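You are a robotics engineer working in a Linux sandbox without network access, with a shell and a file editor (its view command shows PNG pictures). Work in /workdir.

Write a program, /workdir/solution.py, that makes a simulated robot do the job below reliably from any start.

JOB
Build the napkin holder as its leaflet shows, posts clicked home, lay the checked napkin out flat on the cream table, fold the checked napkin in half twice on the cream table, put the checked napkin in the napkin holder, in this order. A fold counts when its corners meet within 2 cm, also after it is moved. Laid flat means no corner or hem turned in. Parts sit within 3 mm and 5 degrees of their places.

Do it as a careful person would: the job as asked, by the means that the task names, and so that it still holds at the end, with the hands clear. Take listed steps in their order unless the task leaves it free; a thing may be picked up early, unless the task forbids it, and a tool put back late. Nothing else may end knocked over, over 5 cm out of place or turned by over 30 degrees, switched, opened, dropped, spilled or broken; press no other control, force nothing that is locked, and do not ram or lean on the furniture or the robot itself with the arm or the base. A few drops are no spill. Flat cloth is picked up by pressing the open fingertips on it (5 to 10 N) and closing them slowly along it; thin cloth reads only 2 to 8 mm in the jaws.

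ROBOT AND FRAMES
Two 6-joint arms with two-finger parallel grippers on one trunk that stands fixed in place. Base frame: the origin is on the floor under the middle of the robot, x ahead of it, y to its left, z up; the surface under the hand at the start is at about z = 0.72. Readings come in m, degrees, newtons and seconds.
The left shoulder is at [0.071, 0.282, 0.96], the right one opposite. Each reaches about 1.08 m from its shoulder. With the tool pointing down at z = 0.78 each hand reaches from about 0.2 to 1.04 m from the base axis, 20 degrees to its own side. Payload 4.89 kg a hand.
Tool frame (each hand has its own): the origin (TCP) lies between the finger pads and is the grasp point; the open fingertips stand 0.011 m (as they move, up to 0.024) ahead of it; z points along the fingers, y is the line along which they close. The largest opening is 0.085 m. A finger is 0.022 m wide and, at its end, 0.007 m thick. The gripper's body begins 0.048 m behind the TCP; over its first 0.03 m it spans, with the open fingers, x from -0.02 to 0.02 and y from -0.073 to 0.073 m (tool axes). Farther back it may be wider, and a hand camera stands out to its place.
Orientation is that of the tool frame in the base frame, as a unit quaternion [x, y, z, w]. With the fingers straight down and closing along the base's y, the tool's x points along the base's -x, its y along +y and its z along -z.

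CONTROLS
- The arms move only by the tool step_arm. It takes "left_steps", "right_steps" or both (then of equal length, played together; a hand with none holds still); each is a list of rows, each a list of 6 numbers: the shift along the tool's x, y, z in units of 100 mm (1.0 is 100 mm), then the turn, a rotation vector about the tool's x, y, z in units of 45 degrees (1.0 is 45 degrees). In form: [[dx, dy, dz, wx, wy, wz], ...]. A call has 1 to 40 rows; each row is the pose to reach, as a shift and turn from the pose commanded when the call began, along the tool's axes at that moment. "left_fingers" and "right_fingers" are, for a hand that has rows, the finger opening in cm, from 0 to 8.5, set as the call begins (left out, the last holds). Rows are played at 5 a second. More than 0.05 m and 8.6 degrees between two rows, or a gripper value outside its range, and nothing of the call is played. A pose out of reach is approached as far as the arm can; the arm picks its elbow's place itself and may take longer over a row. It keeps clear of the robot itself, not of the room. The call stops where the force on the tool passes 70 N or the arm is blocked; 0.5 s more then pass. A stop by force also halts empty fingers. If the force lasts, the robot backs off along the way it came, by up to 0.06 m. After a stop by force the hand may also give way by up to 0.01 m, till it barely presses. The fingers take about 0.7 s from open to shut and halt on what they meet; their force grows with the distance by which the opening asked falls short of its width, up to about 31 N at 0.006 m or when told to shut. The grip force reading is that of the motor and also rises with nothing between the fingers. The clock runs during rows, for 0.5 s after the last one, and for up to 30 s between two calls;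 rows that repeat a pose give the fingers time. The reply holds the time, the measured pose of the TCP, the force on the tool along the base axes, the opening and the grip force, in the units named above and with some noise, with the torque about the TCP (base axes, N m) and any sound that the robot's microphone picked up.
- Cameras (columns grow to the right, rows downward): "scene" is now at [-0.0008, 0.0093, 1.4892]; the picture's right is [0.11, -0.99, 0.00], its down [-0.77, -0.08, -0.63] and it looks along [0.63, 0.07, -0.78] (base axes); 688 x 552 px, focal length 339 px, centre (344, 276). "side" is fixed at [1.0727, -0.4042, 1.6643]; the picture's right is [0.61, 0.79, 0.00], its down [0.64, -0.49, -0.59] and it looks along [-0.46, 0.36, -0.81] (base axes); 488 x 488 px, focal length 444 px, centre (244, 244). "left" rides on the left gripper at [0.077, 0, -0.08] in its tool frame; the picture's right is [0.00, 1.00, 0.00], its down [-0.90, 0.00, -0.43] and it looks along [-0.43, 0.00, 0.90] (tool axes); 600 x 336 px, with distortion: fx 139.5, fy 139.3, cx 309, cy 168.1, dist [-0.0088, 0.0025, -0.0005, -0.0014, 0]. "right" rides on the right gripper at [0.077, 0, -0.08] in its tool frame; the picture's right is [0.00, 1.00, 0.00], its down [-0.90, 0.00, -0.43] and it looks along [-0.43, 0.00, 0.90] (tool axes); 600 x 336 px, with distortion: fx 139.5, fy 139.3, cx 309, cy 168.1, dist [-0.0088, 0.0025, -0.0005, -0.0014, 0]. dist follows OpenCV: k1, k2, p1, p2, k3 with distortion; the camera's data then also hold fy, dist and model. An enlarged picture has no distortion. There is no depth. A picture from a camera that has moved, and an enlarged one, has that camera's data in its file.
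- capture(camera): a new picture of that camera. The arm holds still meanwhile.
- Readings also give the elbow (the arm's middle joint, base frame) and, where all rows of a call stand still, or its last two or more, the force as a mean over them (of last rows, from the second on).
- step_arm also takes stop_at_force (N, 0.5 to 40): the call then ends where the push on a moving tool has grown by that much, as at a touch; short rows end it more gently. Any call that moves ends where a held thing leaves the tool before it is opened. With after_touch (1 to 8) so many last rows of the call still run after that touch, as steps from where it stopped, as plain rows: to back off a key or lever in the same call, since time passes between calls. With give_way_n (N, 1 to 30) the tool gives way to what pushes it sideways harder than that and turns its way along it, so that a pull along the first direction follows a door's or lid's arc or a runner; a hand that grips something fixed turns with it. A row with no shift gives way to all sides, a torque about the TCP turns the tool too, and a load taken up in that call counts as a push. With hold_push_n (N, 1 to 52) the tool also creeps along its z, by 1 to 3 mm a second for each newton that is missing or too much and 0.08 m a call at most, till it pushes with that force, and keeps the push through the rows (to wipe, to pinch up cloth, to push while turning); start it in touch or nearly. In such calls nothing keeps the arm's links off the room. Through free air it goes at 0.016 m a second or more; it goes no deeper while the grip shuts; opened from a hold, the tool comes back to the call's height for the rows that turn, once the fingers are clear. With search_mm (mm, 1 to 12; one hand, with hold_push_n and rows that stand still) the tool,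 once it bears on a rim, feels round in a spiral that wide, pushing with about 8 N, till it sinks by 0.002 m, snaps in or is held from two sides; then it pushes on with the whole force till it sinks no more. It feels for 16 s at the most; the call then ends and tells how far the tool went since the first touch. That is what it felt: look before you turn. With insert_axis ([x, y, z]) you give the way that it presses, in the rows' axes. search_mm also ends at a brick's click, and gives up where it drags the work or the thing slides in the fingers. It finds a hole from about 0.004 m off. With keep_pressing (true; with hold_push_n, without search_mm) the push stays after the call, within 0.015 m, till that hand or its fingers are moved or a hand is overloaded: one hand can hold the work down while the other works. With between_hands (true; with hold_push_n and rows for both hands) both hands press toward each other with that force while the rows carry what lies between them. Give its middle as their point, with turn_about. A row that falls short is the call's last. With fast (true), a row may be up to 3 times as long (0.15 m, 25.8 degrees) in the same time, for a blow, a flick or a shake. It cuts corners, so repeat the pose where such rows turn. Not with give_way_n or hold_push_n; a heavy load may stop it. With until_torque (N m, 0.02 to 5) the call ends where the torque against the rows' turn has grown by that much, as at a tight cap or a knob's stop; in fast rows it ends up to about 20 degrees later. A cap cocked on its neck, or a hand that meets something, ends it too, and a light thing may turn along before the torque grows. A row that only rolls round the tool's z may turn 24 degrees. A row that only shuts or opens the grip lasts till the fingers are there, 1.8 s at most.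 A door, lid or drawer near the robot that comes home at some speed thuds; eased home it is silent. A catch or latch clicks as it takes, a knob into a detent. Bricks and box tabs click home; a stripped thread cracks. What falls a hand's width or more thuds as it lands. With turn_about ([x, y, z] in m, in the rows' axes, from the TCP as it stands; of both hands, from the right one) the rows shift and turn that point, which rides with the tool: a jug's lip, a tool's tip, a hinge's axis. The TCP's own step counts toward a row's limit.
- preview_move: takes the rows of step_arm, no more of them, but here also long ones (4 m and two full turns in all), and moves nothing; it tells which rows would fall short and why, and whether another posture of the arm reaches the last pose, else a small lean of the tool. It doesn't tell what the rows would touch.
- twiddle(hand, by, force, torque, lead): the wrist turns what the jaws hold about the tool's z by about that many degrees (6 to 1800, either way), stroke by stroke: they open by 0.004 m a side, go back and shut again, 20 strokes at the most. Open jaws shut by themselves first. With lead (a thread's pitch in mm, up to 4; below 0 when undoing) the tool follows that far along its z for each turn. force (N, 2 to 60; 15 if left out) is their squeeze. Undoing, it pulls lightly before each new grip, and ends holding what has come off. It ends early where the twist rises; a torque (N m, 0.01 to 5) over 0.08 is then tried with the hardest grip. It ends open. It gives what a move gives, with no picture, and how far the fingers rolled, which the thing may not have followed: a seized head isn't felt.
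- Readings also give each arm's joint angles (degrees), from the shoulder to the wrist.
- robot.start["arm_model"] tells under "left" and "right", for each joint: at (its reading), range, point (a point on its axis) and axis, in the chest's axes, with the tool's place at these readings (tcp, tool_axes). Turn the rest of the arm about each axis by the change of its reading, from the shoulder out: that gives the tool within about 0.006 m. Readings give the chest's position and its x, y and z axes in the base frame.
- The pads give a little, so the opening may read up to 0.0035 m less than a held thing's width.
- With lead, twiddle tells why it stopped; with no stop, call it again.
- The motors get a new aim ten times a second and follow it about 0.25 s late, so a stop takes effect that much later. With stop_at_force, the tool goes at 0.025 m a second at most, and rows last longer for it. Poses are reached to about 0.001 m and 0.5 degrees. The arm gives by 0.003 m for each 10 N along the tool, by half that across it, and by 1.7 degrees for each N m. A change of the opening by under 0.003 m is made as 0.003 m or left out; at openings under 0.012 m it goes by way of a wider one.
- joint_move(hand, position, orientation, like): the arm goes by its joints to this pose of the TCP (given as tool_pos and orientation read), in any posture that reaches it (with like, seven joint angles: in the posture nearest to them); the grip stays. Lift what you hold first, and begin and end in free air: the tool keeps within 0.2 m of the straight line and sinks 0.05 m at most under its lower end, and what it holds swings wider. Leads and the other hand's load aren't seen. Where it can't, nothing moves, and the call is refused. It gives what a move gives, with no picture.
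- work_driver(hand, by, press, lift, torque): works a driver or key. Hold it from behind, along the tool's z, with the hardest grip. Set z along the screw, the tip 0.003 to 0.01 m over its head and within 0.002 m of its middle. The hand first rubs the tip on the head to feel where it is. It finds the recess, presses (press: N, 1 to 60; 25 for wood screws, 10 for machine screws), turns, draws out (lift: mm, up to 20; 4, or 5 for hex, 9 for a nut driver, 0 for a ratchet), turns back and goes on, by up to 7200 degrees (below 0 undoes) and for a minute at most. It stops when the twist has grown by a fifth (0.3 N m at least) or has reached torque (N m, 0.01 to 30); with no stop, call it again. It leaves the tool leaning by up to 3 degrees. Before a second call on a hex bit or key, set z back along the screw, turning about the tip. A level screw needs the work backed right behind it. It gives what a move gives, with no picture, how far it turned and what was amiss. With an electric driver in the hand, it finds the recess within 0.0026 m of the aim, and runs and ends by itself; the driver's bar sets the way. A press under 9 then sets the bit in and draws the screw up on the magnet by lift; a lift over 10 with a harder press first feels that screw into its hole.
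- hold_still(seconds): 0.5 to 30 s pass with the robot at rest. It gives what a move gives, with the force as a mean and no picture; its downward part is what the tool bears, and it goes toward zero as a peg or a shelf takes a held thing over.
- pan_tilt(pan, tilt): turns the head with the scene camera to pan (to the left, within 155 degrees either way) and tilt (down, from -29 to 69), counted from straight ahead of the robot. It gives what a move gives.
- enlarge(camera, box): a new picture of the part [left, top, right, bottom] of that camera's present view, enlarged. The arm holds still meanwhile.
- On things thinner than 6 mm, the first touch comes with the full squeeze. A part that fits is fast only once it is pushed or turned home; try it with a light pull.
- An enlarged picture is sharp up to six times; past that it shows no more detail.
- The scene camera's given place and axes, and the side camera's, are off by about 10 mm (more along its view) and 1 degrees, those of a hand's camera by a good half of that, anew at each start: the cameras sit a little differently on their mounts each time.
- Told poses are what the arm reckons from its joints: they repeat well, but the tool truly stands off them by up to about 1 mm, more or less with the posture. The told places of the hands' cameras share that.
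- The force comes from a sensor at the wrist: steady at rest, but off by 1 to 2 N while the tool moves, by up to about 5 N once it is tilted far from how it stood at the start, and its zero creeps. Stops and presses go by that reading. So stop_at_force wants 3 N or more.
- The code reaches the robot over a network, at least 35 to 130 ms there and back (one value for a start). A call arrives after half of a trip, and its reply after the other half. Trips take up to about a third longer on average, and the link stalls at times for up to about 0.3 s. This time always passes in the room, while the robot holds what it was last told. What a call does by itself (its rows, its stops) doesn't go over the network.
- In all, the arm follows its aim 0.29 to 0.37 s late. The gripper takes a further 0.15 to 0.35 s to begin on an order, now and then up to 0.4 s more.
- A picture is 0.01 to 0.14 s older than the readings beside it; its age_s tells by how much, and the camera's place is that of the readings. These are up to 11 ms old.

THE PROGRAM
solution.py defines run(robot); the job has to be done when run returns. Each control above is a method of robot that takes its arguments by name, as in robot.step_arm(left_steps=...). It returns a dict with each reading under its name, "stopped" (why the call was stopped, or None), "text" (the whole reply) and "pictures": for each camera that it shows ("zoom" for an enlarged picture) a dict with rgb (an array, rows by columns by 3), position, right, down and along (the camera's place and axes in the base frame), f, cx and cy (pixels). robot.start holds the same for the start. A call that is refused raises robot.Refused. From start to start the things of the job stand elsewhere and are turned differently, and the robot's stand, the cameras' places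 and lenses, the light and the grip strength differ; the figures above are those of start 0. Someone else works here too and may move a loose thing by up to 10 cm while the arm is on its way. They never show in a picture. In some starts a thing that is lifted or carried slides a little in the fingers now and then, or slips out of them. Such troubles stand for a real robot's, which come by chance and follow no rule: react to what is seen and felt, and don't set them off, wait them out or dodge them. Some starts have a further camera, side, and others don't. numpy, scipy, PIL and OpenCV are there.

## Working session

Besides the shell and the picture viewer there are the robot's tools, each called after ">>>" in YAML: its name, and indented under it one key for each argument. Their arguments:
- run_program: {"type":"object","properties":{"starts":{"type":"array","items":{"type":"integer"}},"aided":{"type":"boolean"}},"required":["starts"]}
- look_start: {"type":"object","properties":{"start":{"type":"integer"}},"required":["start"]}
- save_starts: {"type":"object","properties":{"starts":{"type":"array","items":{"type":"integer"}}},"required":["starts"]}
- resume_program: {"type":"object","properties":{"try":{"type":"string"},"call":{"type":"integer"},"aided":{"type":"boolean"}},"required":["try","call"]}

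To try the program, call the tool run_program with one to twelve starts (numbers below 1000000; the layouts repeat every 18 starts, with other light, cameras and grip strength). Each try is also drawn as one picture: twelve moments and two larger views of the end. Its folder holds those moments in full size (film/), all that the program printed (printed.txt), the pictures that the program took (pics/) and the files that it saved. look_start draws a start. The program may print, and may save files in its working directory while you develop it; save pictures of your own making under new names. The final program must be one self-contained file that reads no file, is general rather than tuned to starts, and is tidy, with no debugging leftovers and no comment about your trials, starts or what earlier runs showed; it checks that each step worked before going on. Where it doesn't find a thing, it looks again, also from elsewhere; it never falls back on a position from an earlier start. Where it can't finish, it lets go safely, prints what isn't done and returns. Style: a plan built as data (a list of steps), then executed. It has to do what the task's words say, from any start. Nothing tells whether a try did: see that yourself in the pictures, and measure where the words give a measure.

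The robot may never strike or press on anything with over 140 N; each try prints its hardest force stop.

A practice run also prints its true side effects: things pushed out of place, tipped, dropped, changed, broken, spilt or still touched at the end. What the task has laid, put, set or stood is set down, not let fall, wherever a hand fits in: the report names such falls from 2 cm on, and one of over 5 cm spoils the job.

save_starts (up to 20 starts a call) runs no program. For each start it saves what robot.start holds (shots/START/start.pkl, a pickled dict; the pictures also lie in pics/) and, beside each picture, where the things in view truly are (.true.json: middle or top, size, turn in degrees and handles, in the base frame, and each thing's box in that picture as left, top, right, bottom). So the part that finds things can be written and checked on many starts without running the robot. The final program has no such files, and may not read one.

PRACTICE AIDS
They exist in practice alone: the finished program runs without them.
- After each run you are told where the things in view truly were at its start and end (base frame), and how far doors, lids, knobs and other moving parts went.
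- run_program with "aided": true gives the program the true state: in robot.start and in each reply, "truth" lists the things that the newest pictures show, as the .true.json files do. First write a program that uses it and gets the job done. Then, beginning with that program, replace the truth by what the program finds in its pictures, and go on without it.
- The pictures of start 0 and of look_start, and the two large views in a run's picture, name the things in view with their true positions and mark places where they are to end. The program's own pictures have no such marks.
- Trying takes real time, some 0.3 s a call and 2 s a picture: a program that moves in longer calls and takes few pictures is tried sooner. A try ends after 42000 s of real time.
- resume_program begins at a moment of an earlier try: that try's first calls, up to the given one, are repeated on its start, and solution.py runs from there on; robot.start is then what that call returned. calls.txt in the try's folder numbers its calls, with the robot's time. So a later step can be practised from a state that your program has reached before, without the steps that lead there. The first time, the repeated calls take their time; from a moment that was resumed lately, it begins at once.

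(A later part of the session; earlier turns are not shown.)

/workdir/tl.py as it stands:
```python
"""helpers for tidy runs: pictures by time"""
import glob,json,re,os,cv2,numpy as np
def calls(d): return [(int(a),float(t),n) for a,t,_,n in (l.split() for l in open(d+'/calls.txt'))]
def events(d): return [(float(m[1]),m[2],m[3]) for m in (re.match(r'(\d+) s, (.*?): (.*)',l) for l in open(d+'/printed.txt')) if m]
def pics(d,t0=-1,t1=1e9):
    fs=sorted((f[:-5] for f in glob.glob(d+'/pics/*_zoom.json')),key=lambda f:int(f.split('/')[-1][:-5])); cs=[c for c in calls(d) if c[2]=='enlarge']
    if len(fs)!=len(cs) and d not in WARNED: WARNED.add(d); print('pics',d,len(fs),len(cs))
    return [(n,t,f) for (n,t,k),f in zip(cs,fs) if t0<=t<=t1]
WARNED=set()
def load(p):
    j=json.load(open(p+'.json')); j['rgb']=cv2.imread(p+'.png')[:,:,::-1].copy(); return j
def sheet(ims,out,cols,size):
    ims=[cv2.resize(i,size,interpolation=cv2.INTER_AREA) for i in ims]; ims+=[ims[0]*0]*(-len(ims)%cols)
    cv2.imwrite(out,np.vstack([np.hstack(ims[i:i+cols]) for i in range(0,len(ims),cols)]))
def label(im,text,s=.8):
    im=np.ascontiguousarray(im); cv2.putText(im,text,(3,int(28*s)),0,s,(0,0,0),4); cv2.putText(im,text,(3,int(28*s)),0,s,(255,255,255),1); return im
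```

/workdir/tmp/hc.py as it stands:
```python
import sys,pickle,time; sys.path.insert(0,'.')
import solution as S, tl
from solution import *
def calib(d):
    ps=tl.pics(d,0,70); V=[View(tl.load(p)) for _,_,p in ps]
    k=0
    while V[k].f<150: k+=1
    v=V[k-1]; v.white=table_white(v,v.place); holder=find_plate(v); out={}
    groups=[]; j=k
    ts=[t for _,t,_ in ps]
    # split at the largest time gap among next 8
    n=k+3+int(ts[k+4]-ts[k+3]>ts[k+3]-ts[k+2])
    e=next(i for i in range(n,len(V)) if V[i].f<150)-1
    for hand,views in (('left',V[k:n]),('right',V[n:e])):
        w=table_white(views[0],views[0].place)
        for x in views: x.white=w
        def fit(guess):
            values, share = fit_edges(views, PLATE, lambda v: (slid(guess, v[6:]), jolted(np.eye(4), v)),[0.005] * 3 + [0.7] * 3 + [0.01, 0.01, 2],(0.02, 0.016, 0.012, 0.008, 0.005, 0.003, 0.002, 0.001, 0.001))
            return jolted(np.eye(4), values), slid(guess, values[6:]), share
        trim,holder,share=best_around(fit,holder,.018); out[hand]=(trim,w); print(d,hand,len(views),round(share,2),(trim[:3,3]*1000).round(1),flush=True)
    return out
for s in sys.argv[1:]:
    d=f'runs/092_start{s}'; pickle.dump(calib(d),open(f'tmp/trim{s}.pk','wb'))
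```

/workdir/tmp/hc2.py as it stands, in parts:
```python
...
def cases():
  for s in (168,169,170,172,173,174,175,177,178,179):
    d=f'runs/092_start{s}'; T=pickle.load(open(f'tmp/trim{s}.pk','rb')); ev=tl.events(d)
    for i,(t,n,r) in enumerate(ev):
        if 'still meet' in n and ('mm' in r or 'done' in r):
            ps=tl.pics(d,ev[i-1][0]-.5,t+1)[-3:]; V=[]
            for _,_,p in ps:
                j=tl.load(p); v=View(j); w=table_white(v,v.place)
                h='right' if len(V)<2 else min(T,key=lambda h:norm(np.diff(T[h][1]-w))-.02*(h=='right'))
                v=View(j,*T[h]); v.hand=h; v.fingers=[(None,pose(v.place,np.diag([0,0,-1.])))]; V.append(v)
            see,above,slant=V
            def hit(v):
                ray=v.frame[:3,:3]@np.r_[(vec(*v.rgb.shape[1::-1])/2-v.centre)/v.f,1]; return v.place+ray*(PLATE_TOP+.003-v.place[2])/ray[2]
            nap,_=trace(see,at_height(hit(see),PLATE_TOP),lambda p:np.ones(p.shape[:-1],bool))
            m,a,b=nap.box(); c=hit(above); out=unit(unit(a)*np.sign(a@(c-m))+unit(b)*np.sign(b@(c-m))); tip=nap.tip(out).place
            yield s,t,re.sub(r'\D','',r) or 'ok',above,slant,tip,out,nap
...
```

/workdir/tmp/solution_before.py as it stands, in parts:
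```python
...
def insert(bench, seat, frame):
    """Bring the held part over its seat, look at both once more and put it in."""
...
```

```bash
cd /workdir && cat > tmp/s2.py <<'E'
import sys; sys.path.insert(0,'.')
from tl import *
d='runs/093_start189'
ev=[e for e in events(d) if 'hard' in e[2] or 'force' in e[2]]
print(ev)
ims=[]
for t,_,_ in ev:
    ps=pics(d,t-32,t+12)
    for n,tt,f in ps:
        j=json.load(open(f+'.json')); print(n,tt,f[-12:],np.round(j['position'],3),np.round(j['along'],2),np.round(j['right'],2))
        ims.append(label(cv2.imread(f+'.png'),f'{n} {tt}'))
    print([(n,tt) for n,tt,k in calls(d) if t-32<tt<t+1 and k!='enlarge'])
sheet(ims[:15],'tmp/s189.png',5,(380,280))
E
python3 tmp/s2.py; sed -n '/^def check_unmoved/,$p' src/hands.py; sed -n '/^def stagger/,$p' src/fold.py
```

```text
[(851.0, 'spreading the napkin', 'the fingers met something hard while they shut'), (2118.0, 'spreading the napkin', 'the fingers met something hard while they shut'), (2612.0, 'spreading the napkin', 'the fingers met something hard while they shut')]
404 822.4 ics/454_zoom [0.405 0.139 1.178] [ 0.42  0.   -0.91] [0. 1. 0.]
[(402, 819.7), (403, 822.4), (405, 826.2), (406, 830.6), (407, 832.3), (408, 833.7), (409, 835.4), (410, 836.8), (411, 841.7), (412, 842.6), (413, 844.4), (414, 845.9), (415, 847.6), (416, 849.0), (417, 850.5), (418, 851.2)]
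[(945, 2087.2), (946, 2091.2), (947, 2092.9), (948, 2094.4), (949, 2096.1), (950, 2097.5), (951, 2102.4), (952, 2103.2), (953, 2109.5), (954, 2111.0), (955, 2113.8), (956, 2115.3), (957, 2116.7), (958, 2117.6)]
1159 2580.8 cs/1230_zoom [0.362 0.123 1.179] [ 0.43  0.   -0.91] [-0.  1.  0.]
[(1158, 2580.7), (1160, 2584.9), (1161, 2589.8), (1162, 2591.5), (1163, 2593.8), (1164, 2595.5), (1165, 2596.9), (1166, 2601.8), (1167, 2602.7), (1168, 2604.5), (1169, 2606.0), (1170, 2607.7), (1171, 2609.1), (1172, 2610.6), (1173, 2612.0)]
def check_unmoved(bench, hand, napkin):
    """Make sure, from close by, that the napkin still lies as it was seen."""
    view, rim = bench.eyes[hand].look(napkin.rim), napkin.rim[::5]
    rim = rim[np.linalg.norm(rim - fingertips(bench, hand), axis=1) < 0.22]
    inward = np.array([unit(napkin.middle - point) for point in rim])
    within, beyond = blueness(view, rim + inward * 0.018), blueness(view, rim - inward * 0.022)
    wrong = np.sum(within < 0.1) + np.sum(beyond > 0.35)
    note('unmoved', wrong, np.isfinite(within).sum())
    if wrong > 0.25 * np.isfinite(within).sum() + 2:
        raise Trouble("the napkin is no longer where it was")


def press_on(bench, tools, push, slant=STILL):
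    """Lower the fingertips to these poses, moving by `slant` as they come down, till they press on the cloth."""
    glide(bench, [raised(tools, 0.025, -slant)], 0.12)
    move_hands(bench, [raised(tools, 0.002)], 0.025, stop_at_force=6)
    bench.rig.stay(list(tools), 4, hold_push_n=push)


def holding(bench, hand):
    return 0.0002 < bench.rig.opening(hand) < 0.018


def shut(bench, hands):
    """Shut the fingers, anew if they stay slack; tells whether all hold cloth."""
    rig, weak, bench.pinches = bench.rig, list(hands), sorted({*bench.pinches, *hands})
    for openings in ((0,), (0,), (0.006, 0)):
        for opening in openings if weak else ():
            rig.stay(weak, 4, fingers=opening)
        weak = [hand for hand in hands if rig.state[hand + "_gripper_force"] < 14]
        note('weak', [(rig.opening(hand), rig.state[hand + '_gripper_force']) for hand in weak]) if weak else 0
    note('pinch', [(rig.opening(hand), rig.state[hand + '_gripper_force']) for hand in hands])
    return all(holding(bench, hand) for hand in hands)


def pinch(bench, holds, push):
    """Gather the cloth under the pressing fingertips into a pleat, take the weight off them and shut them; tells whether all
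    have caught it."""
    rig = bench.rig
    longest, bench.pinches = max(norm(hold.drag) for hold in holds.values()), sorted({*bench.pinches, *holds})
    if move_hands(bench, [dragged(present(bench, holds), holds)], max(longest / 4, 0.001),
                  rest=1 if longest else 4, fingers=min(hold.end for hold in holds.values()), hold_push_n=push)["stopped"]:
        move_hands(bench, [raised(present(bench, holds), 0.012)], 0.06)
        raise Trouble("the fingers met something hard while they shut")
    rig.follow({hand: [shifted(rig.tool(hand), UP * (0.00065 * max(rig.force(hand)[2] - 1.5, push - 2) + 0.005 * hold.single))]
                for hand, hold in holds.items()})
    return shut(bench, holds)


def ironing(tool, middle):
    """How a hand moves while it opens, so that the finger nearer to the napkin's middle stays where it is."""
    across = unit(at_height(tool[:3, 1], 0))
    return across * np.clip(2 * across @ unit(apply(tool, UP * TIP) - middle), -1, 1) * (IRON / 2 + 0.002)


def withdrawn(tools):
    return {hand: shifted(tool, UP * 0.05 - tool[:3, 2] * 0.03) for hand, tool in tools.items()}


def iron_out(bench, hands, middle):
    """Open these pinches on the table, so that the fingers smooth the gathered cloth away from its middle where there is room."""
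    blocks, ends = bench.blocks()[1:], {}
    bench.rig.stay(hands, 5, hold_push_n=PUSH)
    for hand, tool in present(bench, hands).items():
        end = shifted(tool, ironing(tool, middle))
        ends[hand] = end if bench.room(hand, end, IRON, blocks) > 0 else tool
    longest = max(norm(end[:3, 3] - bench.rig.place(hand)) for hand, end in ends.items())
    move_hands(bench, [ends], max(0.005, longest / 2), rest=2, fingers=IRON, hold_push_n=PUSH)
    bench.pinches = [hand for hand in bench.pinches if hand not in hands]
    move_hands(bench, [raised(present(bench, hands), 0.015), withdrawn(present(bench, hands))], 0.12)


def release(bench, opening):
    if bench.rig.stay(bench.pinches, 4, fingers=opening)["stopped"]:
        move_hands(bench, [raised(present(bench, bench.pinches), 0.005)], 0.05, rest=4, fingers=opening)
    bench.pinches = []


def carry(bench, stops, speed, **options):
    """Move the cloth through the stops."""
    glide(bench, stops, speed, **options)
    if not all(holding(bench, hand) for hand in stops[0]):
        raise Trouble("the cloth has slipped from the fingers")


def draw_taut(bench, most):
    """Move the hands apart, each by `most` at most, till the cloth pulls; tells how far each is to stay out."""
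    before = held_line(present(bench, HANDS))[1]
    bench.rig.follow({hand: [shifted(bench.rig.tool(hand), unit(before) * side * most)] for hand, side in SIDES.items()},
                     speed=0.025, stop_at_force=3)
    after = held_line(present(bench, HANDS))[1]
    note('span', round(2 * norm(before), 3), round(2 * norm(after), 3))
    return max(0.0, norm(after) - norm(before) - 0.003)


def lift_off(bench, hands):
    """Raise the hands well clear, so that no cloth stays caught on a finger; arms that lie close together draw apart."""
    rig, blocks, ends = bench.rig, bench.blocks(), {}
    close = apart(bench, present(bench, HANDS)) < 0.08
    for hand in HANDS if close else hands:
        home, rise = unit(at_height(rig.arms[hand].root - rig.place(hand), 0)), max(0, TABLE + 0.24 - rig.place(hand)[2])
        options = [shifted(rig.tool(hand), UP * rise + home * back + LEFT * SIDES[hand] * 0.08 * close)
                   for back in (0.06 * close, 0.1, 0.18, 0, -0.05)]
        ends[hand] = max(options, key=lambda tool: min(bench.room(hand, tool, WIDE, blocks), 0.01))
    move_hands(bench, [ends], 0.15)


def draw_back(bench, hands):
    for hand in hands:
        if bench.rig.place(hand)[2] < TABLE + 0.1:
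            move_hands(bench, [withdrawn(present(bench, [hand]))], 0.1)
    if hands:
        lift_off(bench, hands)
    for hand in hands:
        bench.park(hand)


def lay_down(bench, hands):
    """Let the cloth that hangs from these hands sink onto the free spot."""
    tools = present(bench, hands)
    middle, half = held_line(tools)
    height = max(0.25, max(fingertips(bench, hand)[2] for hand in hands) - TABLE)
    bench.napkin, bench.trail = bench.spot, None
    for place in (middle + UP * height, bench.spot + UP * height, bench.spot + UP * 0.03):
        move_hands(bench, [{hand: reaching(bench, hand, place + half * SIDES[hand], facing(bench.rig.arms[hand].yaw(tool)))
                            for hand, tool in tools.items()}], 0.15)


def free_hands(bench):
    """Lay down whatever cloth the hands still hold, let go and draw the hands back."""
    laden = [hand for hand in bench.pinches if holding(bench, hand)]
    if any(fingertips(bench, hand)[2] > TABLE + 0.06 for hand in laden):
        draw_back(bench, [hand for hand in HANDS if hand not in laden])
        lay_down(bench, laden)
    if bench.pinches:
        release(bench, 0.035)
    draw_back(bench, HANDS)
def stagger(view, tip, out, sharp=34):
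    """How far apart the layers' corners seem at the tip that points that way; each bends the outline by over `sharp` degrees."""
    rim = corner_rim(view, tip)
    before, after = rim - np.roll(rim, 9, 0), np.roll(rim, -9, 0) - rim
    bend = np.degrees(np.arctan2(np.cross(before, after)[:, 2], (before * after).sum(1)))
    outward = (before - after) @ out > 0.55 * np.linalg.norm(before - after, axis=1)
    corners = rim[outward & (bend > sharp) & (bend == ndimage.maximum_filter1d(bend, 13)) & (np.linalg.norm(rim - tip, axis=1) < 0.05)]
    dbg_steps(view, tip, rim, corners)
    return max((norm(np.cross(a - b, unit(tip - view.place))) for a in corners for b in corners), default=0.0)


def rise(above, slant, tip, out):
    """How far a corner stands up at the tip: in the slant view it seems to reach out farther than from above."""
    farther = (corner_rim(slant, tip) @ out).max() - (corner_rim(above, tip) @ out).max()
    return farther * (slant.place - tip)[2] / ((tip - slant.place) @ out)


def slant_view(bench, tip, out):
    """A picture of the tip that points that way, from low over the napkin."""
    blocks = bench.blocks()
    for lean, angle, hand, side in itertools.product((0, 15, 30), (0, 25, -25, 45, -45), HANDS[::-1], (90, -90)):
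        arm, eye = bench.rig.arms[hand], bench.eyes[hand]
        axes = leaning(arm.root - tip, lean) @ facing(heading(out) + angle + side)
        tool = pose(tip - direction(heading(out) + angle) * 0.21 + UP * 0.17 - axes @ eye.mount[:3, 3], axes)
        if bench.room(hand, tool, WIDE, blocks) > 0.012 and arm.margin(tool) > 8:
            bench.take_over(hand)
            bench.travel(hand, tool, fingers=WIDE)
            return eye.look(area(tip, 0.05))
    raise Trouble("no camera gets to the napkin's corner")


def check_spread(bench, spread, margin):
    """The margin for what a camera may miss shrinks as the time for new attempts runs out."""
    if spread > MEETING - margin * np.clip(bench.time_left() / 10000, 0, 1):
        raise Spoilt(f"the napkin's corners may lie {1000 * spread:.0f} mm apart")


def check_fold(bench):
    """Make sure that the corners meet on the table, as far as the head's camera sees them between the arms."""
    tip = held_line(present(bench, HANDS))[0] + HALF * (bench.hems[0] / 2 + bench.hems[1]) + UP * 0.004
    view, out = head_view(bench.rig, tip), unit(sum(bench.hems))
    plan, _, _, dyed = close_up(view, tip)
    if dyed.any():
        cloth = plan.places(np.argwhere(dyed))
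        check_spread(bench, stagger(view, cloth[np.argmax(cloth @ out)], out), 0.006)


def check_stowed(bench):
    """Make sure that the napkin lies in the holder with its four corners together."""
    napkin, out = see_napkin(bench), unit(sum(bench.hems))
    if not napkin.measures(SIDE / 2, SIDE / 2) or not on_holder(bench, napkin.rim, -0.015).all():
        raise Spoilt("the napkin does not lie neatly in the holder")
    tip = napkin.tip(out).place
    above, slant = look_down(bench, tip, 0.3, 0.06), slant_view(bench, tip, out)
    # A corner that stands up counts for more, since it may hide others.
    spread = np.hypot(stagger(above, tip, out, 48), 1.4 * max(0, rise(above, slant, tip, out)))
    check_spread(bench, max(spread, stagger(slant, tip, out)), 0.003)
    dbg_again()
```

View /workdir/tmp/s189.png

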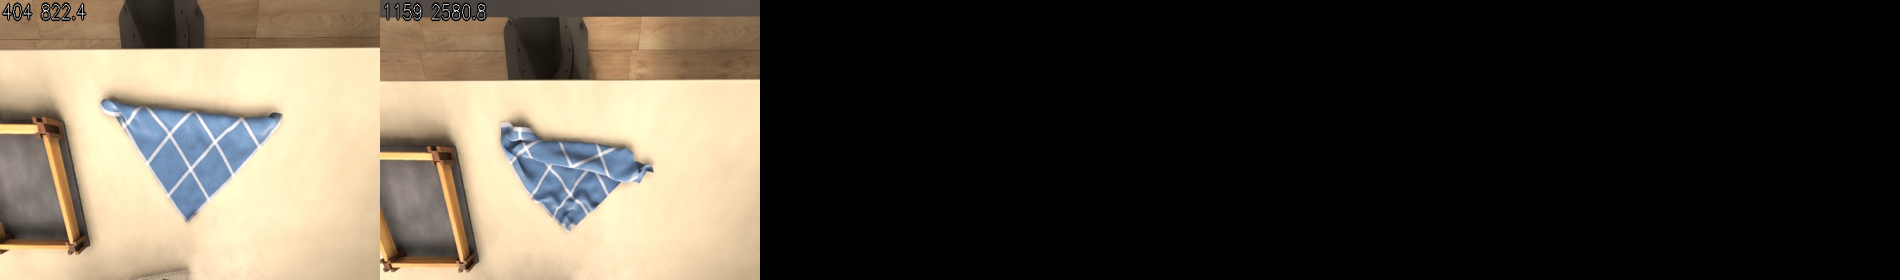

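```bash
cd /workdir && mkdir -p tmp/h93 && cp tmp/v093/solution.py tmp/h93/solution.py && sed -e 's/092_start/093_start/' -e "s#sys.path.insert(0,'.')#sys.path[:0]=['tmp/h93','.']#" tmp/hc.py > tmp/hc93.py
export OMP_NUM_THREADS=1 OPENBLAS_NUM_THREADS=1
(nohup python3 tmp/hc93.py 185 180 182 188 > tmp/hc93a.log 2>&1 &) ; (nohup python3 tmp/hc93.py 190 183 184 > tmp/hc93b.log 2>&1 &)
grep -l "feel" runs/*/printed.txt | wc -l; grep -h "feel" runs/*/printed.txt | tail -5; ls runs | tr '\n' ' '; cat tmp/hc2.py; cat src/dev.py; sed -n '/^def close_up/,/^def stagger/p' src/fold.py
```

```text
0
002_start0 003_start4 004_start13 004_start4 004_start7 004_start9 005_start7 006_start7 007_start14 007_start16 007_start4 007_start7 008_start4 009_start4 010_start4 011_start4 012_start4 013_start4 014_start4 015_start13 015_start7 016_start0 016_start11 016_start13 016_start14 016_start17 016_start2 016_start7 016_start9 017_start11 017_start14 017_start3 018_start0 018_start13 018_start14 018_start7 019_start1 019_start10 019_start11 019_start13 019_start16 019_start2 019_start7 019_start9 020_start11 020_start13 020_start16 020_start2 020_start7 020_start9 021_start11 021_start13 021_start16 021_start2 021_start7 022_start4 023_start4 024_start4 025_start4 026_start4 027_start4 028_start4 029_start4 030_start4 031_start4 032_start18 032_start20 032_start22 032_start25 032_start27 032_start28 032_start31 032_start32 033_start25 034_start25 035_start25 036_start25 037_start32 038_start28 039_start28 040_start28 041_start28 042_start28 043_start28 044_start28 045_start28 046_start28 047_start28 048_start28 049_start28 050_start28 051_start28 052_start28 053_start28 054_start28 055_start28 056_start28 057_start28 058_start36 058_start38 058_start40 058_start41 058_start43 058_start44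 058_start45 058_start46 058_start47 058_start49 058_start50 058_start52 059_start54 059_start55 059_start56 059_start57 059_start58 059_start59 059_start60 059_start61 059_start63 059_start64 059_start65 059_start70 060_start72 060_start73 060_start74 060_start75 060_start76 060_start77 060_start78 060_start79 060_start80 060_start81 060_start82 060_start83 061_start84 061_start85 061_start86 061_start87 061_start88 061_start89 061_start90 061_start91 061_start92 061_start93 061_start94 061_start95 062_start84 062_start85 062_start86 062_start87 062_start88 062_start89 062_start90 062_start91 062_start92 062_start93 062_start94 062_start95 063_start100 063_start101 063_start102 063_start103 063_start104 063_start105 063_start106 063_start107 063_start96 063_start97 063_start98 063_start99 064_start108 064_start109 064_start110 064_start111 064_start112 064_start113 064_start114 064_start115 064_start116 064_start117 064_start118 064_start119 065_start120 065_start121 065_start122 065_start123 065_start124 065_start125 065_start126 065_start127 065_start128 065_start129 065_start130 065_start131 066_start124 067_start124 068_start124 069_start124 070_start124 071_start124 072_start124 073_start124 074_start124 075_start124 076_start132 076_start133 076_start134 076_start135 076_start136 076_start137 076_start138 076_start139 076_start140 076_start141 076_start142 076_start143 077_start144 077_start145 077_start146 077_start147 077_start148 077_start149 077_start150 077_start151 077_start152 077_start153 077_start154 077_start155 078_start147 079_start147 080_start147 081_start147 082_start147 083_start147 084_start147 085_start147 086_start147 087_start147 088_start147 089_start147 090_start147 091_start156 091_start157 091_start158 091_start159 091_start160 091_start161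 091_start162 091_start163 091_start164 091_start165 091_start166 091_start167 092_start168 092_start169 092_start170 092_start171 092_start172 092_start173 092_start174 092_start175 092_start176 092_start177 092_start178 092_start179 093_start180 093_start181 093_start182 093_start183 093_start184 093_start185 093_start186 093_start187 093_start188 093_start189 093_start190 093_start191 import sys,pickle,time; sys.path.insert(0,'.')
import solution as S, tl
from solution import *
def cases():
  for s in (168,169,170,172,173,174,175,177,178,179):
    d=f'runs/092_start{s}'; T=pickle.load(open(f'tmp/trim{s}.pk','rb')); ev=tl.events(d)
    for i,(t,n,r) in enumerate(ev):
        if 'still meet' in n and ('mm' in r or 'done' in r):
            ps=tl.pics(d,ev[i-1][0]-.5,t+1)[-3:]; V=[]
            for _,_,p in ps:
                j=tl.load(p); v=View(j); w=table_white(v,v.place)
                h='right' if len(V)<2 else min(T,key=lambda h:norm(np.diff(T[h][1]-w))-.02*(h=='right'))
                v=View(j,*T[h]); v.hand=h; v.fingers=[(None,pose(v.place,np.diag([0,0,-1.])))]; V.append(v)
            see,above,slant=V
            def hit(v):
                ray=v.frame[:3,:3]@np.r_[(vec(*v.rgb.shape[1::-1])/2-v.centre)/v.f,1]; return v.place+ray*(PLATE_TOP+.003-v.place[2])/ray[2]
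            nap,_=trace(see,at_height(hit(see),PLATE_TOP),lambda p:np.ones(p.shape[:-1],bool))
            m,a,b=nap.box(); c=hit(above); out=unit(unit(a)*np.sign(a@(c-m))+unit(b)*np.sign(b@(c-m))); tip=nap.tip(out).place
            yield s,t,re.sub(r'\D','',r) or 'ok',above,slant,tip,out,nap
if __name__=='__main__':
  ims=[]
  for s,t,r,above,slant,tip,out,nap in cases():
    x=(stagger(above,tip,out),rise(above,slant,tip,out),stagger(slant,tip,out))
    print(s,t,r,slant.hand,'above %.0f rise %.0f slant %.0f'%tuple(1000*np.array(x)),'-> %.0f'%(1000*max(np.hypot(x[0],1.4*x[1]),x[2])),flush=True)
    pair=[]
    for v in (above,slant):
        side=np.cross(UP,out); g=np.linspace(-.045,.045,300); P=tip+(-g[:,None,None]-.015)*out-g[None,:,None]*side
        im=np.nan_to_num(v.sample(v.project(P))).clip(0,255).astype(np.uint8)[:,:,::-1].copy()
        for q in corner_rim(v,tip)[::4]: cv2.circle(im,(int((.045-(q-tip)@side)/.0003),int((.03-(q-tip)@out)/.0003)),0,(0,0,255))
        pair.append(im)
    ims.append(tl.label(np.hstack(pair),f'{s}@{t:.0f} {r}: a%.0f r%.0f s%.0f'%tuple(1000*np.array(x))))
  tl.sheet(ims,'tmp/hc.png',3,(600,300))
import os, time, pickle, traceback
np.set_printoptions(precision=4, suppress=True, linewidth=150)
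START = int(os.getcwd().split('start')[-1].split('_')[0]) if 'start' in os.getcwd() else -1
T0 = time.time()
_call = Rig.call
def _logged(self, name, **k):
    r = _call(self, name, **k)
    self.n = getattr(self, 'n', 0) + 1
    extra = [l for l in r['text'].split('\n') if not l.startswith(('t:', 'left_', 'right_', 'chest', 'head', 'left j', 'right j')) and 'times; it has' not in l]
    with open('log.txt', 'a') as f:
        f.write(f"#{self.n} t={self.state['t']} real={time.time()-T0:.0f} {name} " + str({a: (len(b) if a.endswith('_steps') else b) for a, b in k.items()}) + ''.join(
            f" | {h[0]} {self.state[h+'_tool_pos']} F{self.state[h+'_ft_force']} o={self.state[h+'_opening']} g={self.state[h+'_gripper_force']}" for h in HANDS if h + '_steps' in k) + ' ' + ' / '.join(extra) + '\n')
    return r
Rig.call = _logged
def note(*a):
    with open('log.txt', 'a') as f:
        print('   >>', *a, file=f)
def truth(rig, name):
    return [t for t in rig.state.get('truth', []) if t['name'] == name]
def snap(rig, cam, p, rad, tag):
    "dev picture about world point p"
    if cam in HANDS:
        c = dict(f=139.5, cx=309, cy=168); d = apply(np.linalg.inv(rig.tool(cam)), p) - vec(.077, 0, -.08)
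        v = vec(d[1], d @ vec(-.903, 0, -.43), d @ vec(-.43, 0, .903)); W, H = 600, 336
    else:
        if not hasattr(rig, 'sc') or rig.sc[0] != rig.state['head pan, tilt']:
            rig.sc = rig.state['head pan, tilt'], rig.call('capture', camera='scene')['pictures']['scene']
        c = rig.sc[1]; d = p - c['position']; v = vec(d @ c['right'], d @ c['down'], d @ c['along']); H, W = c['rgb'].shape[:2]
    u = c['cx'] + c['f'] * v[0] / v[2]; w = c['cy'] + c['f'] * v[1] / v[2]; r = c['f'] * rad / v[2]
    rx = min(r * W / H, W / 2); r = min(r, H / 2); u = np.clip(u, rx, W - rx); w = np.clip(w, r, H - r)
    pic = rig.call('enlarge', camera=cam, box=[int(u - rx), int(w - r), int(u + rx), int(w + r)])['pictures']['zoom']
    cv2.imwrite(f's{rig.n:03d}_{tag}.png', pic['rgb'][:, :, ::-1])
    return pic
def dbg(view, tag, *things):
    global DBG
    DBG = globals().get('DBG', 0) + 1
    k = 2 if tag == 'stock' else 1
    im = cv2.resize(view.rgb, None, fx=k, fy=k, interpolation=cv2.INTER_CUBIC)
    for shape, frame in things:
        for p in visible_edges(view, shape, frame, [t for t in things if t[0] is not shape])[1]:
            cv2.circle(im, (int((p[0] * k + (k - 1) / 2) * 8), int((p[1] * k + (k - 1) / 2) * 8)), 5, (0, 255, 0), -1, cv2.LINE_AA, 3)
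    cv2.imwrite(f'd{DBG:03d}_{tag}.jpg', im[:, :, ::-1])
    pickle.dump((dict(rgb=view.rgb, told=view.told, frame=view.frame, f=view.f, centre=view.centre, white=view.white, fingers=[(s.boxes, f) for s, f in view.fingers]), [(s.boxes, f) for s, f in things]), open(f'd{DBG:03d}_{tag}.pkl', 'wb'))
    note('pic', DBG, tag)
LAST = {}
def _px(napkin, p):
    c = napkin.plan.cells(p); return int((napkin.plan.count - c[1]) * 2), int((napkin.plan.count - c[0]) * 2)
def dbg_cloth(bench, view, napkin, whole):
    global DBG
    DBG = globals().get('DBG', 0) + 1
    t = truth(bench.rig, 'checked napkin'); t = t[0] if t else None
    pickle.dump((dict(rgb=view.rgb, told=view.told, frame=view.frame, f=view.f, centre=view.centre, white=view.white, fingers=[(s.boxes, f) for s, f in view.fingers]), []), open(f'd{DBG:03d}_cloth.pkl', 'wb'))
    pickle.dump(dict(truth=t, table=bench.table, holder=bench.holder, spot=bench.spot, trail=bench.trail, back=(bench.back, bench.back_end), middle=None if napkin is None else napkin.middle, call=bench.rig.n, fitted=list(bench.fitted), eyes={h: (e.mount, e.trim, e.white, e.lens.f, e.lens.centre) for h, e in bench.eyes.items()}, more={k: v for k, v in vars(bench).items() if k not in ('rig', 'eyes', 'fitted', 'loose', 'load', 'rounds', 'seen')}), open(f'd{DBG:03d}_state.pk', 'wb'))
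    if napkin is None:
        cv2.imwrite(f'c{DBG:03d}.jpg', view.rgb[:, :, ::-1]); return note('pic', DBG, 'no napkin')
    im = np.nan_to_num(napkin.plan.draw(view, view.rgb.astype(np.float32)))[::-1, ::-1, ::-1].astype(np.uint8)
    im = cv2.resize(im, None, fx=2, fy=2, interpolation=cv2.INTER_CUBIC)
    for p in napkin.rim[::3]: cv2.circle(im, _px(napkin, p), 1, (0, 255, 255), -1)
    sq = napkin.share > 0.6
    if sq: cv2.polylines(im, [np.array([_px(napkin, p) for p in napkin.corners])], True, (0, 160, 0), 1)
    for k, p in enumerate(t['own_corners'] if t else []): cv2.circle(im, _px(napkin, np.array(p)), 5, (0, 0, 255), 2); cv2.putText(im, str(k), _px(napkin, np.array(p) + (0.01, 0, 0)), 0, 0.6, (0, 0, 255), 2)
    _, a, b = napkin.box()
    text = f"#{bench.rig.n} a={napkin.share:.3f} box={norm(a):.3f}x{norm(b):.3f}" + (f" gap={max(g[0] for g in napkin.gaps()):.3f}" if sq else '') + (f" open={t['lies_open']} top={t['top_z']}" if t else '')
    u, v = _px(napkin, napkin.middle); u, v = np.clip(u, 270, 630), np.clip(v, 270, 630)
    LAST.update(im=im, napkin=napkin, name=f'c{DBG:03d}.jpg', crop=(slice(v - 270, v + 270), slice(u - 270, u + 270)))
    cv2.putText(im, text, (u - 268, v + 262), 0, 0.48, (0, 0, 0), 3); cv2.putText(im, text, (u - 268, v + 262), 0, 0.48, (255, 255, 255), 1)
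    cv2.imwrite(LAST['name'], im[LAST['crop']])
    c = np.array(t['own_corners']) if t else None
    note('cloth', DBG, text, '' if whole else 'CUT', '' if t is None else f"d={[round(1000 * norm(c[i] - c[j])) for i, j in ((0, 1), (1, 2), (2, 3), (3, 0), (0, 2), (1, 3))]} z={(1000 * (c[:, 2] - TABLE)).round().astype(int).tolist()}")
def dbg_plan(tag, tools):
    for hand, T in tools.items():
        p = apply(T, UP * 0.02); y = T[:3, 1] * (0.008 if tag == 'sweep' else 0.028)
        if LAST and LAST['napkin'] is not None:
            cv2.line(LAST['im'], _px(LAST['napkin'], p - y), _px(LAST['napkin'], p + y), (255, 0, 255) if hand == 'left' else (0, 255, 0), 3)
            cv2.imwrite(LAST['name'], LAST['im'][LAST['crop']])
    note(tag, [(h[0], T[:2, 3].round(3).tolist(), round(swing_and_yaw(T[:3, :3])[1]), round(np.degrees(np.arccos(min(1, -T[2, 2]))))) for h, T in tools.items()])
def dbg_map(free):
    cv2.imwrite('map.png', cv2.resize(free[::-1, ::-1].astype(np.uint8) * 255, None, fx=2, fy=2, interpolation=cv2.INTER_NEAREST))
def dbg_hands(bench, tag, hands, box=(195, 90, 425, 280)):
    if not DETAIL: return
    for h in hands:
        pic = bench.rig.call('enlarge', camera=h, box=list(box))['pictures']['zoom']
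        cv2.imwrite(f's{bench.rig.n:03d}{h[0]}_{tag}.jpg', pic['rgb'][:, 60:-60, ::-1])
        t = truth(bench.rig, 'checked napkin')
        if t:
            c = np.array(t[0]['own_corners']); k = apply(np.linalg.inv(bench.rig.tool(h)), c) * 1000
            note(tag, 'o', bench.rig.opening(h), ((c - (0, 0, TABLE)) * 1000).round().astype(int).tolist(), 'd', [round(1000 * norm(c[i] - c[j])) for i, j in ((0, 1), (1, 2), (2, 3), (3, 0), (0, 2), (1, 3))], 'tool', k[np.linalg.norm(k, axis=1) < 50].round().astype(int).tolist())
DETAIL = False
def dbg_cap():
    if time.time() - T0 > CAP: raise TimeUp()
class TimeUp(Exception): pass

CAP = 6800
def dbg_hang(bench):
    if not DETAIL: return
    rig = bench.rig; p = (rig.place('left') + rig.place('right')) / 2 - UP * 0.17
    if 'side' in rig.robot.start['pictures']:
        c = rig.robot.start['pictures']['side']; d = p - c['position']; v = vec(d @ c['right'], d @ c['down'], d @ c['along'])
        r = c['f'] * 0.3 / v[2]; u, w = (np.clip(c[k] + c['f'] * v[i] / v[2], r, 488 - r) for i, k in enumerate(('cx', 'cy')))
        pic = rig.call('enlarge', camera='side', box=[int(u - r), int(w - r), int(u + r), int(w + r)])['pictures']['zoom']
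        cv2.imwrite(f's{rig.n:03d}s_hang.jpg', pic['rgb'][:, :, ::-1])
    try: snap(rig, 'scene', p, 0.25, 'hang')
    except Exception as e: note('snap', e)
RNG = np.random.default_rng(START + 1)
def variant(name, options):
    choice = options[RNG.integers(len(options))]
    note('variant', name, choice)
    return choice
def dbg_round(plan):
    dbg_plan('round', plan.tools)
    grasp, L = plan.grasp, plan.landing
    note('plan', {CONE: 'cone', TRIANGLE: 'tri', SQUARE: 'sq'}[grasp.shape], round(plan.cost, 2), round(grasp.cost, 2), '', 'scrape' * L.scraped, ''.join('d' if norm(h.drag) else 'b' for h in grasp.holds.values()), 'push', 6, 'spin', round(plan.spin), 'way', round(heading(L.way)), 'run', round(L.run - grasp.shape.length / 2, 2), L.centre[:2])
AGAIN = True
def dbg_again():
    note('FINISHED', round(time.time() - T0))
    if AGAIN and time.time() - T0 < CAP - 900: raise Spoilt('once more')
def dbg_even(bench, napkin, holds):
    if not DETAIL or len(bench.hems) > 1: return
    out = []
    for h, hold in holds.items():
        view = bench.eyes[h].look(area(hold.point, 0.1, 0)); p = at_height(fingertips(bench, h), TABLE + 0.003); inw = unit(at_height(napkin.middle - p, 0))
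        d = [stripe_offset(view, p + hold.across * s * (CHECK - hold.bite / 2), hold.across * s, inw * 0.012) for s in (1, -1)]
        out.append([None if x is None else round(1000 * x, 1) for x in d])
    note('even', out, 'across', hold.across[:2].round(2))
def dbg_parallax(bench, napkin):
    if not DETAIL: return
    global DBG
    for y in (0.2, -0.2):
        m = at_height(napkin.middle, TABLE); look_down(bench, m + LEFT * y, 0.42)
        h = min(HANDS, key=lambda h: norm(bench.rig.place(h) - m - LEFT * y)); view = bench.eyes[h].look(area(m, 0.22, 0)); DBG += 1
        pickle.dump((dict(rgb=view.rgb, told=view.told, frame=view.frame, f=view.f, centre=view.centre, white=view.white, fingers=[(s.boxes, f) for s, f in view.fingers]), []), open(f'd{DBG:03d}_par.pkl', 'wb'))

def dbg_corner(view):
    global DBG
    if not DETAIL: return
    DBG += 1
    cv2.imwrite(f'k{DBG:03d}.png', view.rgb[:, :, ::-1])
    pickle.dump((dict(rgb=view.rgb, told=view.told, frame=view.frame, f=view.f, centre=view.centre, white=view.white, fingers=[(s.boxes, f) for s, f in view.fingers]), []), open(f'd{DBG:03d}_corner.pkl', 'wb'))
def dbg_result(bench, across, height):
    t = truth(bench.rig, 'checked napkin'); c = np.array(t[0]['own_corners']) if t else np.zeros((4, 3))
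    note('RESULT', DBG, 'across %.0f rise %.0f' % (1000 * across, 1000 * height), 'true', round(1000 * max(norm(a - b) for a in c for b in c)), 'xy', round(1000 * max(norm((a - b)[:2]) for a in c for b in c)), 'z', (1000 * (c[:, 2] - .733)).round().astype(int).tolist())

def keep(bench, view, tag, **more):
    t = truth(bench.rig, 'checked napkin'); c = np.array(t[0]['own_corners']) if t else None
    name = f't{bench.rig.n:04d}_{tag}'
    cv2.imwrite(name + '.jpg', view.rgb[:, :, ::-1])
    pickle.dump((dict(rgb=view.rgb, told=view.told, frame=view.frame, f=view.f, centre=view.centre, white=view.white, fingers=[(s.boxes, f) for s, f in view.fingers]), []), open(name + '.pkl', 'wb'))
    pickle.dump(dict(corners=c, hems=bench.hems, holder=bench.holder, tools=present(bench, HANDS), **more), open(name + '.pk', 'wb'))
    if c is not None: note('TIP', tag, round(1000 * max(norm(a - b) for a in c for b in c)), ((c - (0, 0, TABLE)) * 1000).round().astype(int).tolist())
def dbg_tip(bench, tag, hems, offset, cams=1):
    if not hems: return
    order = sorted(HANDS, key=lambda h: -fingertips(bench, h) @ hems[0]); p = fingertips(bench, order[0]) + hems[0] * 0.012 + offset
    for k, h in enumerate(order[:cams]): keep(bench, bench.eyes[h].look(p + SIGNS * 0.03), f'{tag}{k}', tip=p)
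    if cams > 2: keep(bench, View(snap(bench.rig, 'scene', p, 0.08, tag)), f'{tag}2', tip=p)
def dbg_low(bench, tip, out, *views):
    for k, view in enumerate(views): keep(bench, view, f'end{k}', tip=tip)
    blocks = bench.blocks()
    for lean, angle, hand, side in itertools.product((15, 30, 0), (0, 25, -25, 45, -45), HANDS[::-1], (90, -90)):
        arm, eye, way = bench.rig.arms[hand], bench.eyes[hand], direction(heading(out) + angle)
        axes = leaning(-way, lean) @ facing(heading(way) + side)
        tool = pose(tip - way * 0.32 + UP * 0.14 - axes @ eye.mount[:3, 3], axes)
        if bench.room(hand, tool, WIDE, blocks) > 0.012 and arm.margin(tool) > 8:
            bench.take_over(hand); bench.travel(hand, tool, fingers=WIDE)
            return keep(bench, eye.look(area(tip, 0.05)), 'end2', tip=tip)
    note('no low view')
def _safe(f):
    def g(*a, **k):
        try: return f(*a, **k)
        except Exception as e: note('DEBUGFAIL', f.__name__, repr(e)[:150])
    return g
dbg_result, dbg_corner, dbg_even, dbg_parallax, dbg, dbg_cloth, dbg_plan, dbg_hands, dbg_hang, dbg_round, dbg_map = map(_safe, (dbg_result, dbg_corner, dbg_even, dbg_parallax, dbg, dbg_cloth, dbg_plan, dbg_hands, dbg_hang, dbg_round, dbg_map))
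dbg_tip, dbg_low = map(_safe, (dbg_tip, dbg_low))
STEPS = []
def dbg_steps(view, tip, rim, corners):
    plan = Plan(tip, 0.06, 0.0003, tip[2])
    im = np.ascontiguousarray((255 * (np.nan_to_num(plan.draw(view, view.rgb.astype(np.float32))) / 255) ** .7).astype(np.uint8)[..., ::-1])
    for p in plan.cells(rim)[::3]: im[int(p[0]), int(p[1])] = (0, 255, 0)
    for p in plan.cells(corners): cv2.circle(im, (int(p[1]), int(p[0])), 4, (0, 0, 255), 1)
    STEPS.append(im)
def close_up(view, tip):
    """A fine map about that tip, with how blue and how bright it is and where the napkin's dye shows."""
    plan = Plan(tip, 0.06, 0.0003, tip[2])
    pixels = view.project(plan.grid()).clip(0, vec(*view.rgb.shape[1::-1]) - 2)
    red, green, blue = (ndimage.gaussian_filter(view.sample(pixels, colour), 1) for colour in untinted(view))
    return plan, blue - red, green, ndimage.binary_opening(blue - red > 0.45, iterations=8)


def corner_rim(view, tip):
    """The napkin's outline about that tip. Against the holder's plate, a white hem in shadow shows only by its brink."""
    plan, tint, light, dyed = close_up(view, tip)
    if not dyed.any():
        raise Trouble("the napkin's corner does not show")
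    beside = abs(ndimage.distance_transform_edt(~dyed) * plan.cell - 0.02) < 0.012
    if tip[2] < PLATE_TOP:
        cloth = tint > np.median(tint[beside & (light > np.percentile(light[beside], 90) - 0.45)]) + 0.14
    else:
        plate, brink = beside & (tint > 0), light - ndimage.gaussian_filter(light, 4)
        pale = (light > np.percentile(light[plate], 70) + 0.35) | (brink > 0.012 + 3 * np.median(abs(brink[plate])))
        cloth = (pale | (tint > np.median(tint[plate]) + 0.13)) & ~ndimage.binary_dilation(tint < -0.15, iterations=4)
    cloth = ndimage.binary_closing(ndimage.binary_opening(cloth, np.ones((2, 2))), np.ones((5, 5)))
    labels, _ = ndimage.label(ndimage.binary_opening(ndimage.binary_fill_holes(cloth), iterations=3))
    return plan.outline(labels == np.bincount(labels[dyed]).argmax(), 1.5)


def stagger(view, tip, out, sharp=34):
```

```bash
cd /workdir && cat > tmp/s3.py <<'E'
import sys; sys.path.insert(0,'.')
from tl import *
ims=[]
for s,t in ((185,23),(190,26),(180,19),(182,17),(183,14),(184,15),(188,13)):
    d=f'runs/093_start{s}'
    for n,tt,f in pics(d)[-2:]: ims.append(label(cv2.imread(f+'.png'),f'{s} true {t}'))
sheet(ims,'tmp/s3.png',4,(440,340))
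ims=[]
for s,a,b in ((186,282,300),(191,269,284)):
    for n,tt,f in pics(f'runs/093_start{s}',a,b)[:3]: ims.append(label(cv2.imread(f+'.png'),f'{s} {n} {tt}'))
sheet(ims,'tmp/s4.png',3,(500,400))
E
python3 tmp/s3.py; cat src/eye.py; sed -n 1,128p src/fit.py
```

```text
# ---------------------------------------------------------------- pictures

class View:
    """An undistorted picture; `frame` holds the camera's place and its right, down and along axes."""

    def __init__(self, picture, trim=np.eye(4), white=None):
        self.rgb, self.white = picture["rgb"], white
        self.told = camera_frame(picture)
        self.frame = self.told @ trim
        self.f, self.centre = picture["f"], vec(picture["cx"], picture["cy"]) - 0.5
        self.logs = np.log(cv2.GaussianBlur(self.rgb.astype(np.float32), (0, 0), 0.7) + 12)
        self.fingers = []

    @property
    def place(self):
        return self.frame[:3, 3]

    def project(self, points):
        local = (np.asarray(points) - self.place) @ self.frame[:3, :3]
        return self.centre + self.f * local[..., :2] / np.maximum(local[..., 2:], 1e-4)

    def scale(self, points):
        """Pixels to the metre at these points."""
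        return self.f / np.maximum((points - self.place) @ self.frame[:3, 2], 0.02)

    def box(self, points):
        """The part of the picture that takes in the points as far as it can."""
        size = vec(*self.rgb.shape[1::-1])
        pixels = self.project(points).clip(0, size)
        half = np.maximum(np.ptp(pixels, axis=0) / 2, 24)
        middle = ((pixels.min(0) + pixels.max(0)) / 2).clip(half, size - half)
        return np.r_[np.floor(middle - half), np.ceil(middle + half)].astype(int).tolist()

    def sample(self, pixels, image=None):
        """Colours at the pixels; NaN outside the picture."""
        image = self.rgb.astype(np.float32) if image is None else image
        grid = pixels.astype(np.float32).reshape(len(pixels), -1, 2)
        colours = cv2.remap(image, grid, None, cv2.INTER_LINEAR, borderValue=(np.nan,) * 3)
        return colours.reshape(pixels.shape[:-1] + image.shape[2:])


def camera_frame(picture):
    axes = np.column_stack([picture["right"], picture["down"], picture["along"]])
    return pose(picture["position"], Rotation.from_matrix(axes).as_matrix())


class Eye:
    """The camera on one hand; `trim` corrects its told place and `white` is the table's tint in it."""

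    def __init__(self, rig, hand):
        self.rig, self.hand = rig, hand
        self.lens = View(rig.robot.start["pictures"][hand])
        self.mount = np.linalg.inv(rig.tool(hand)) @ self.lens.told
        self.trim, self.white = np.eye(4), None

    def look(self, points=None):
        """An enlarged picture of the points, or else the whole view."""
        tool = self.rig.tool(self.hand)
        self.lens.frame = tool @ self.mount @ self.trim
        box = [0, 0, *self.lens.rgb.shape[1::-1]] if points is None else self.lens.box(points)
        picture = self.rig.call("enlarge", camera=self.hand, box=box)["pictures"]["zoom"]
        # The camera's place is reckoned from the tool's reading, so that the two can't disagree.
        place = self.rig.place(self.hand) + camera_frame(picture)[:3, :3] @ self.mount[:3, :3].T @ self.mount[:3, 3]
        view = View({**picture, "position": place}, self.trim, self.white)
        view.fingers = [(fingers_shape(round(self.rig.opening(self.hand), 3)), tool)]
        if self.white is None:
            view.white = self.white = table_white(view, view.place)
        return view

    def aim(self, target, distance, axes, slope=0.2):
        """The tool pose with these axes whose camera sees the target, at that slope towards the fingers."""
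        return pose(target - axes @ (unit((-slope, 0, 1)) * distance + self.mount[:3, 3]), axes)


def head_view(rig, place):
    """An enlarged picture of that place from the robot's head."""
    rig.call("pan_tilt", pan=heading(place), tilt=50)
    whole = View(rig.call("capture", camera="scene")["pictures"]["scene"])
    view = View(rig.call("enlarge", camera="scene", box=whole.box(area(place, 0.12, 0)))["pictures"]["zoom"])
    view.white = table_white(view, place)
    return view


# ---------------------------------------------------------------- shapes and their edges

SIGNS = np.array(list(itertools.product((-1, 1), repeat=3)), float)


def blocked(points, eye, boxes):
    """Which points have one of the boxes, rows of (middle, half size), between them and the eye?"""
    ray = (eye - points)[:, None] + 1e-12
    near = (boxes[:, :3] - points[:, None]) / ray
    reach = (boxes[:, 3:] - 2e-4) / np.abs(ray)
    return (np.maximum((near - reach).max(2), 0) < np.minimum((near + reach).min(2), 1)).any(1)


class Shape:
    """A rigid thing made of boxes, with points along its creases."""

    def __init__(self, boxes):
        self.boxes = np.array(boxes, float)
        corners = (self.boxes[:, None, :3] + self.boxes[:, None, 3:] * SIGNS).reshape(-1, 3)
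        self.middle, self.half = (corners.max(0) + corners.min(0)) / 2, np.ptp(corners, axis=0) / 2
        self.corners = self.middle + self.half * SIGNS
        self.hull = np.linspace(self.corners[:4], self.corners[4:], 2 + int(self.half[0] / 0.01)).reshape(-1, 3)
        points, runs = [], []
        for box, axis in itertools.product(self.boxes, range(3)):
            run, u, v = np.roll(np.eye(3), -axis, 0)
            length = 2 * box[3 + axis] - 0.003
            steps = np.linspace(-length / 2, length / 2, int(np.clip(length / 0.003, 3, 60)))
            for a, b in itertools.product((-1, 1), repeat=2):
                line = box[:3] + (a * u + b * v) * box[3:] + steps[:, None] * run
                filled = sum(self.holds(line + (c * u + d * v) * 1e-4).astype(int)
                             for c, d in itertools.product((-1, 1), repeat=2))
                points += list(line[filled % 2 == 1])
                runs += [run] * int((filled % 2).sum())
        self.points, self.runs = np.array(points), np.array(runs)

    def holds(self, points):
        return (np.abs(points[:, None] - self.boxes[:, :3]) < self.boxes[:, 3:]).all(2).any(1)


def edge_offsets(view, pixels, normals, span):
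    """How far along its normal each pixel lies from the best edge within `span`, and that edge's strength."""
    steps = np.arange(-span - 2, span + 2.1, 0.5)
    runs = normals[:, ::-1] * (1, -1)
    profile = sum(view.sample(pixels[:, None] + steps[:, None] * normals[:, None] + k * runs[:, None], view.logs)
                  for k in (-1.5, 0, 1.5)) / 3
    slope = np.nan_to_num(np.linalg.norm(profile[:, 4:] - profile[:, :-4], axis=2))
    steps = steps[2:-2]
    peak = (slope[:, 1:-1] >= slope[:, :-2]) & (slope[:, 1:-1] > slope[:, 2:])
    merit = np.minimum(slope[:, 1:-1], 0.6) * peak * np.exp(-(steps[1:-1] / span) ** 2)
    best, rows = merit.argmax(1) + 1, np.arange(len(pixels))
    before, at, after = (slope[rows, best + k] for k in (-1, 0, 1))
    fine = (before - after) / np.minimum(2 * (before - 2 * at + after), -1e-6)
    return steps[best] + 0.5 * fine.clip(-1, 1), np.where(merit.max(1) > 0, at, 0)


def visible_edges(view, shape, frame, others):
    """The shape's edge points that the view shows, with their pixels and normals."""
    points = apply(frame, shape.points)
    pixels = view.project(points)
    runs = view.project(points + shape.runs @ frame[:3, :3].T * 1e-3) - pixels
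    length = np.linalg.norm(runs, axis=1)
    shown = ((pixels > 3) & (pixels < vec(*view.rgb.shape[1::-1]) - 4)).all(1) & (length > 3e-4 * view.scale(points))
    for thing, place in [(shape, frame), *others, *view.fingers]:
        back = np.linalg.inv(place)
        shown[shown] = ~blocked(apply(back, points[shown]), apply(back, view.place), thing.boxes)
    return shape.points[shown], pixels[shown], runs[shown, ::-1] * (1, -1) / length[shown, None]


def fit_edges(views, shape, arrange, leeway, spans, others=()):
    """Find the values for which `arrange` (values -> the shape's frame, the cameras' trim) lays the shape's edges
    on those in the views. `leeway` is the expected size of each value and `spans` the search widths in m.
    Returns the values and the share of the edges that match."""
    def arranged(values):
        frame, trim = arrange(values)
        for view in views:
            view.frame = view.frame if trim is None else view.told @ trim
        return frame

    def misses(values):
        frame = arranged(values)
        return np.concatenate([((view.project(apply(frame, points)) - goals) * normals).sum(1)
                               for view, (points, goals, normals) in zip(views, matches)])

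    leeway, values = np.array(leeway, float), np.zeros(len(leeway))
    for span in spans:
        frame, matches, strengths, widths = arranged(values), [], [], []
        for view in views:
            points, pixels, normals = visible_edges(view, shape, frame, others)
            if len(points) < 12:
                return values, 0.0
            width = max(2.0, np.ceil(span * np.median(view.scale(apply(frame, points)))))
            offsets, strength = edge_offsets(view, pixels, normals, width)
            matches.append((points, pixels + offsets[:, None] * normals, normals))
            strengths.append(strength)
            widths.append(np.full(len(points), max(0.7, width / 4)))
        trust, widths = np.clip((np.concatenate(strengths) - 0.04) / 0.12, 0, 1), np.concatenate(widths)
        miss = misses(values)
        slopes = np.column_stack([(misses(values + step) - miss) * 100 for step in np.diag(leeway) / 100])
        change = np.zeros(len(values))
        for spread in (3, 1.5, 1, 1):
            weights = trust / (1 + ((miss + slopes @ change) / (spread * widths)) ** 2) ** 2 / widths ** 2 / 8
            change = -np.linalg.solve(slopes.T * weights @ slopes + np.eye(len(values)),
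                                      slopes.T * weights @ miss + values / leeway)
        values = values + change * leeway
    return values, float(np.mean(trust * (np.abs(misses(values)) < 1.8 * widths)))


def slid(frame, values):
    """The frame, shifted on the table and turned about its own upright."""
    return pose(frame[:3, 3] + vec(values[0], values[1], 0), turn(UP, values[2]) @ frame[:3, :3])


def jolted(frame, values):
    return frame @ pose(values[:3], rotation(np.radians(values[3:6])))


def fit_flat(views, shape, frame, spans=(0.005, 0.003, 0.002, 0.001), others=()):
    values, share = fit_edges(views, shape, lambda v: (slid(frame, v), None), (0.01, 0.01, 10), spans, others)
    return slid(frame, values), share


def best_around(fit, frame, step):
    """The best result of `fit`, which ends with a frame and a share; starts around the frame are tried till one
    matches well."""
    results = []
    for x, y in sorted(itertools.product((0, 1, -1), repeat=2), key=norm):
```

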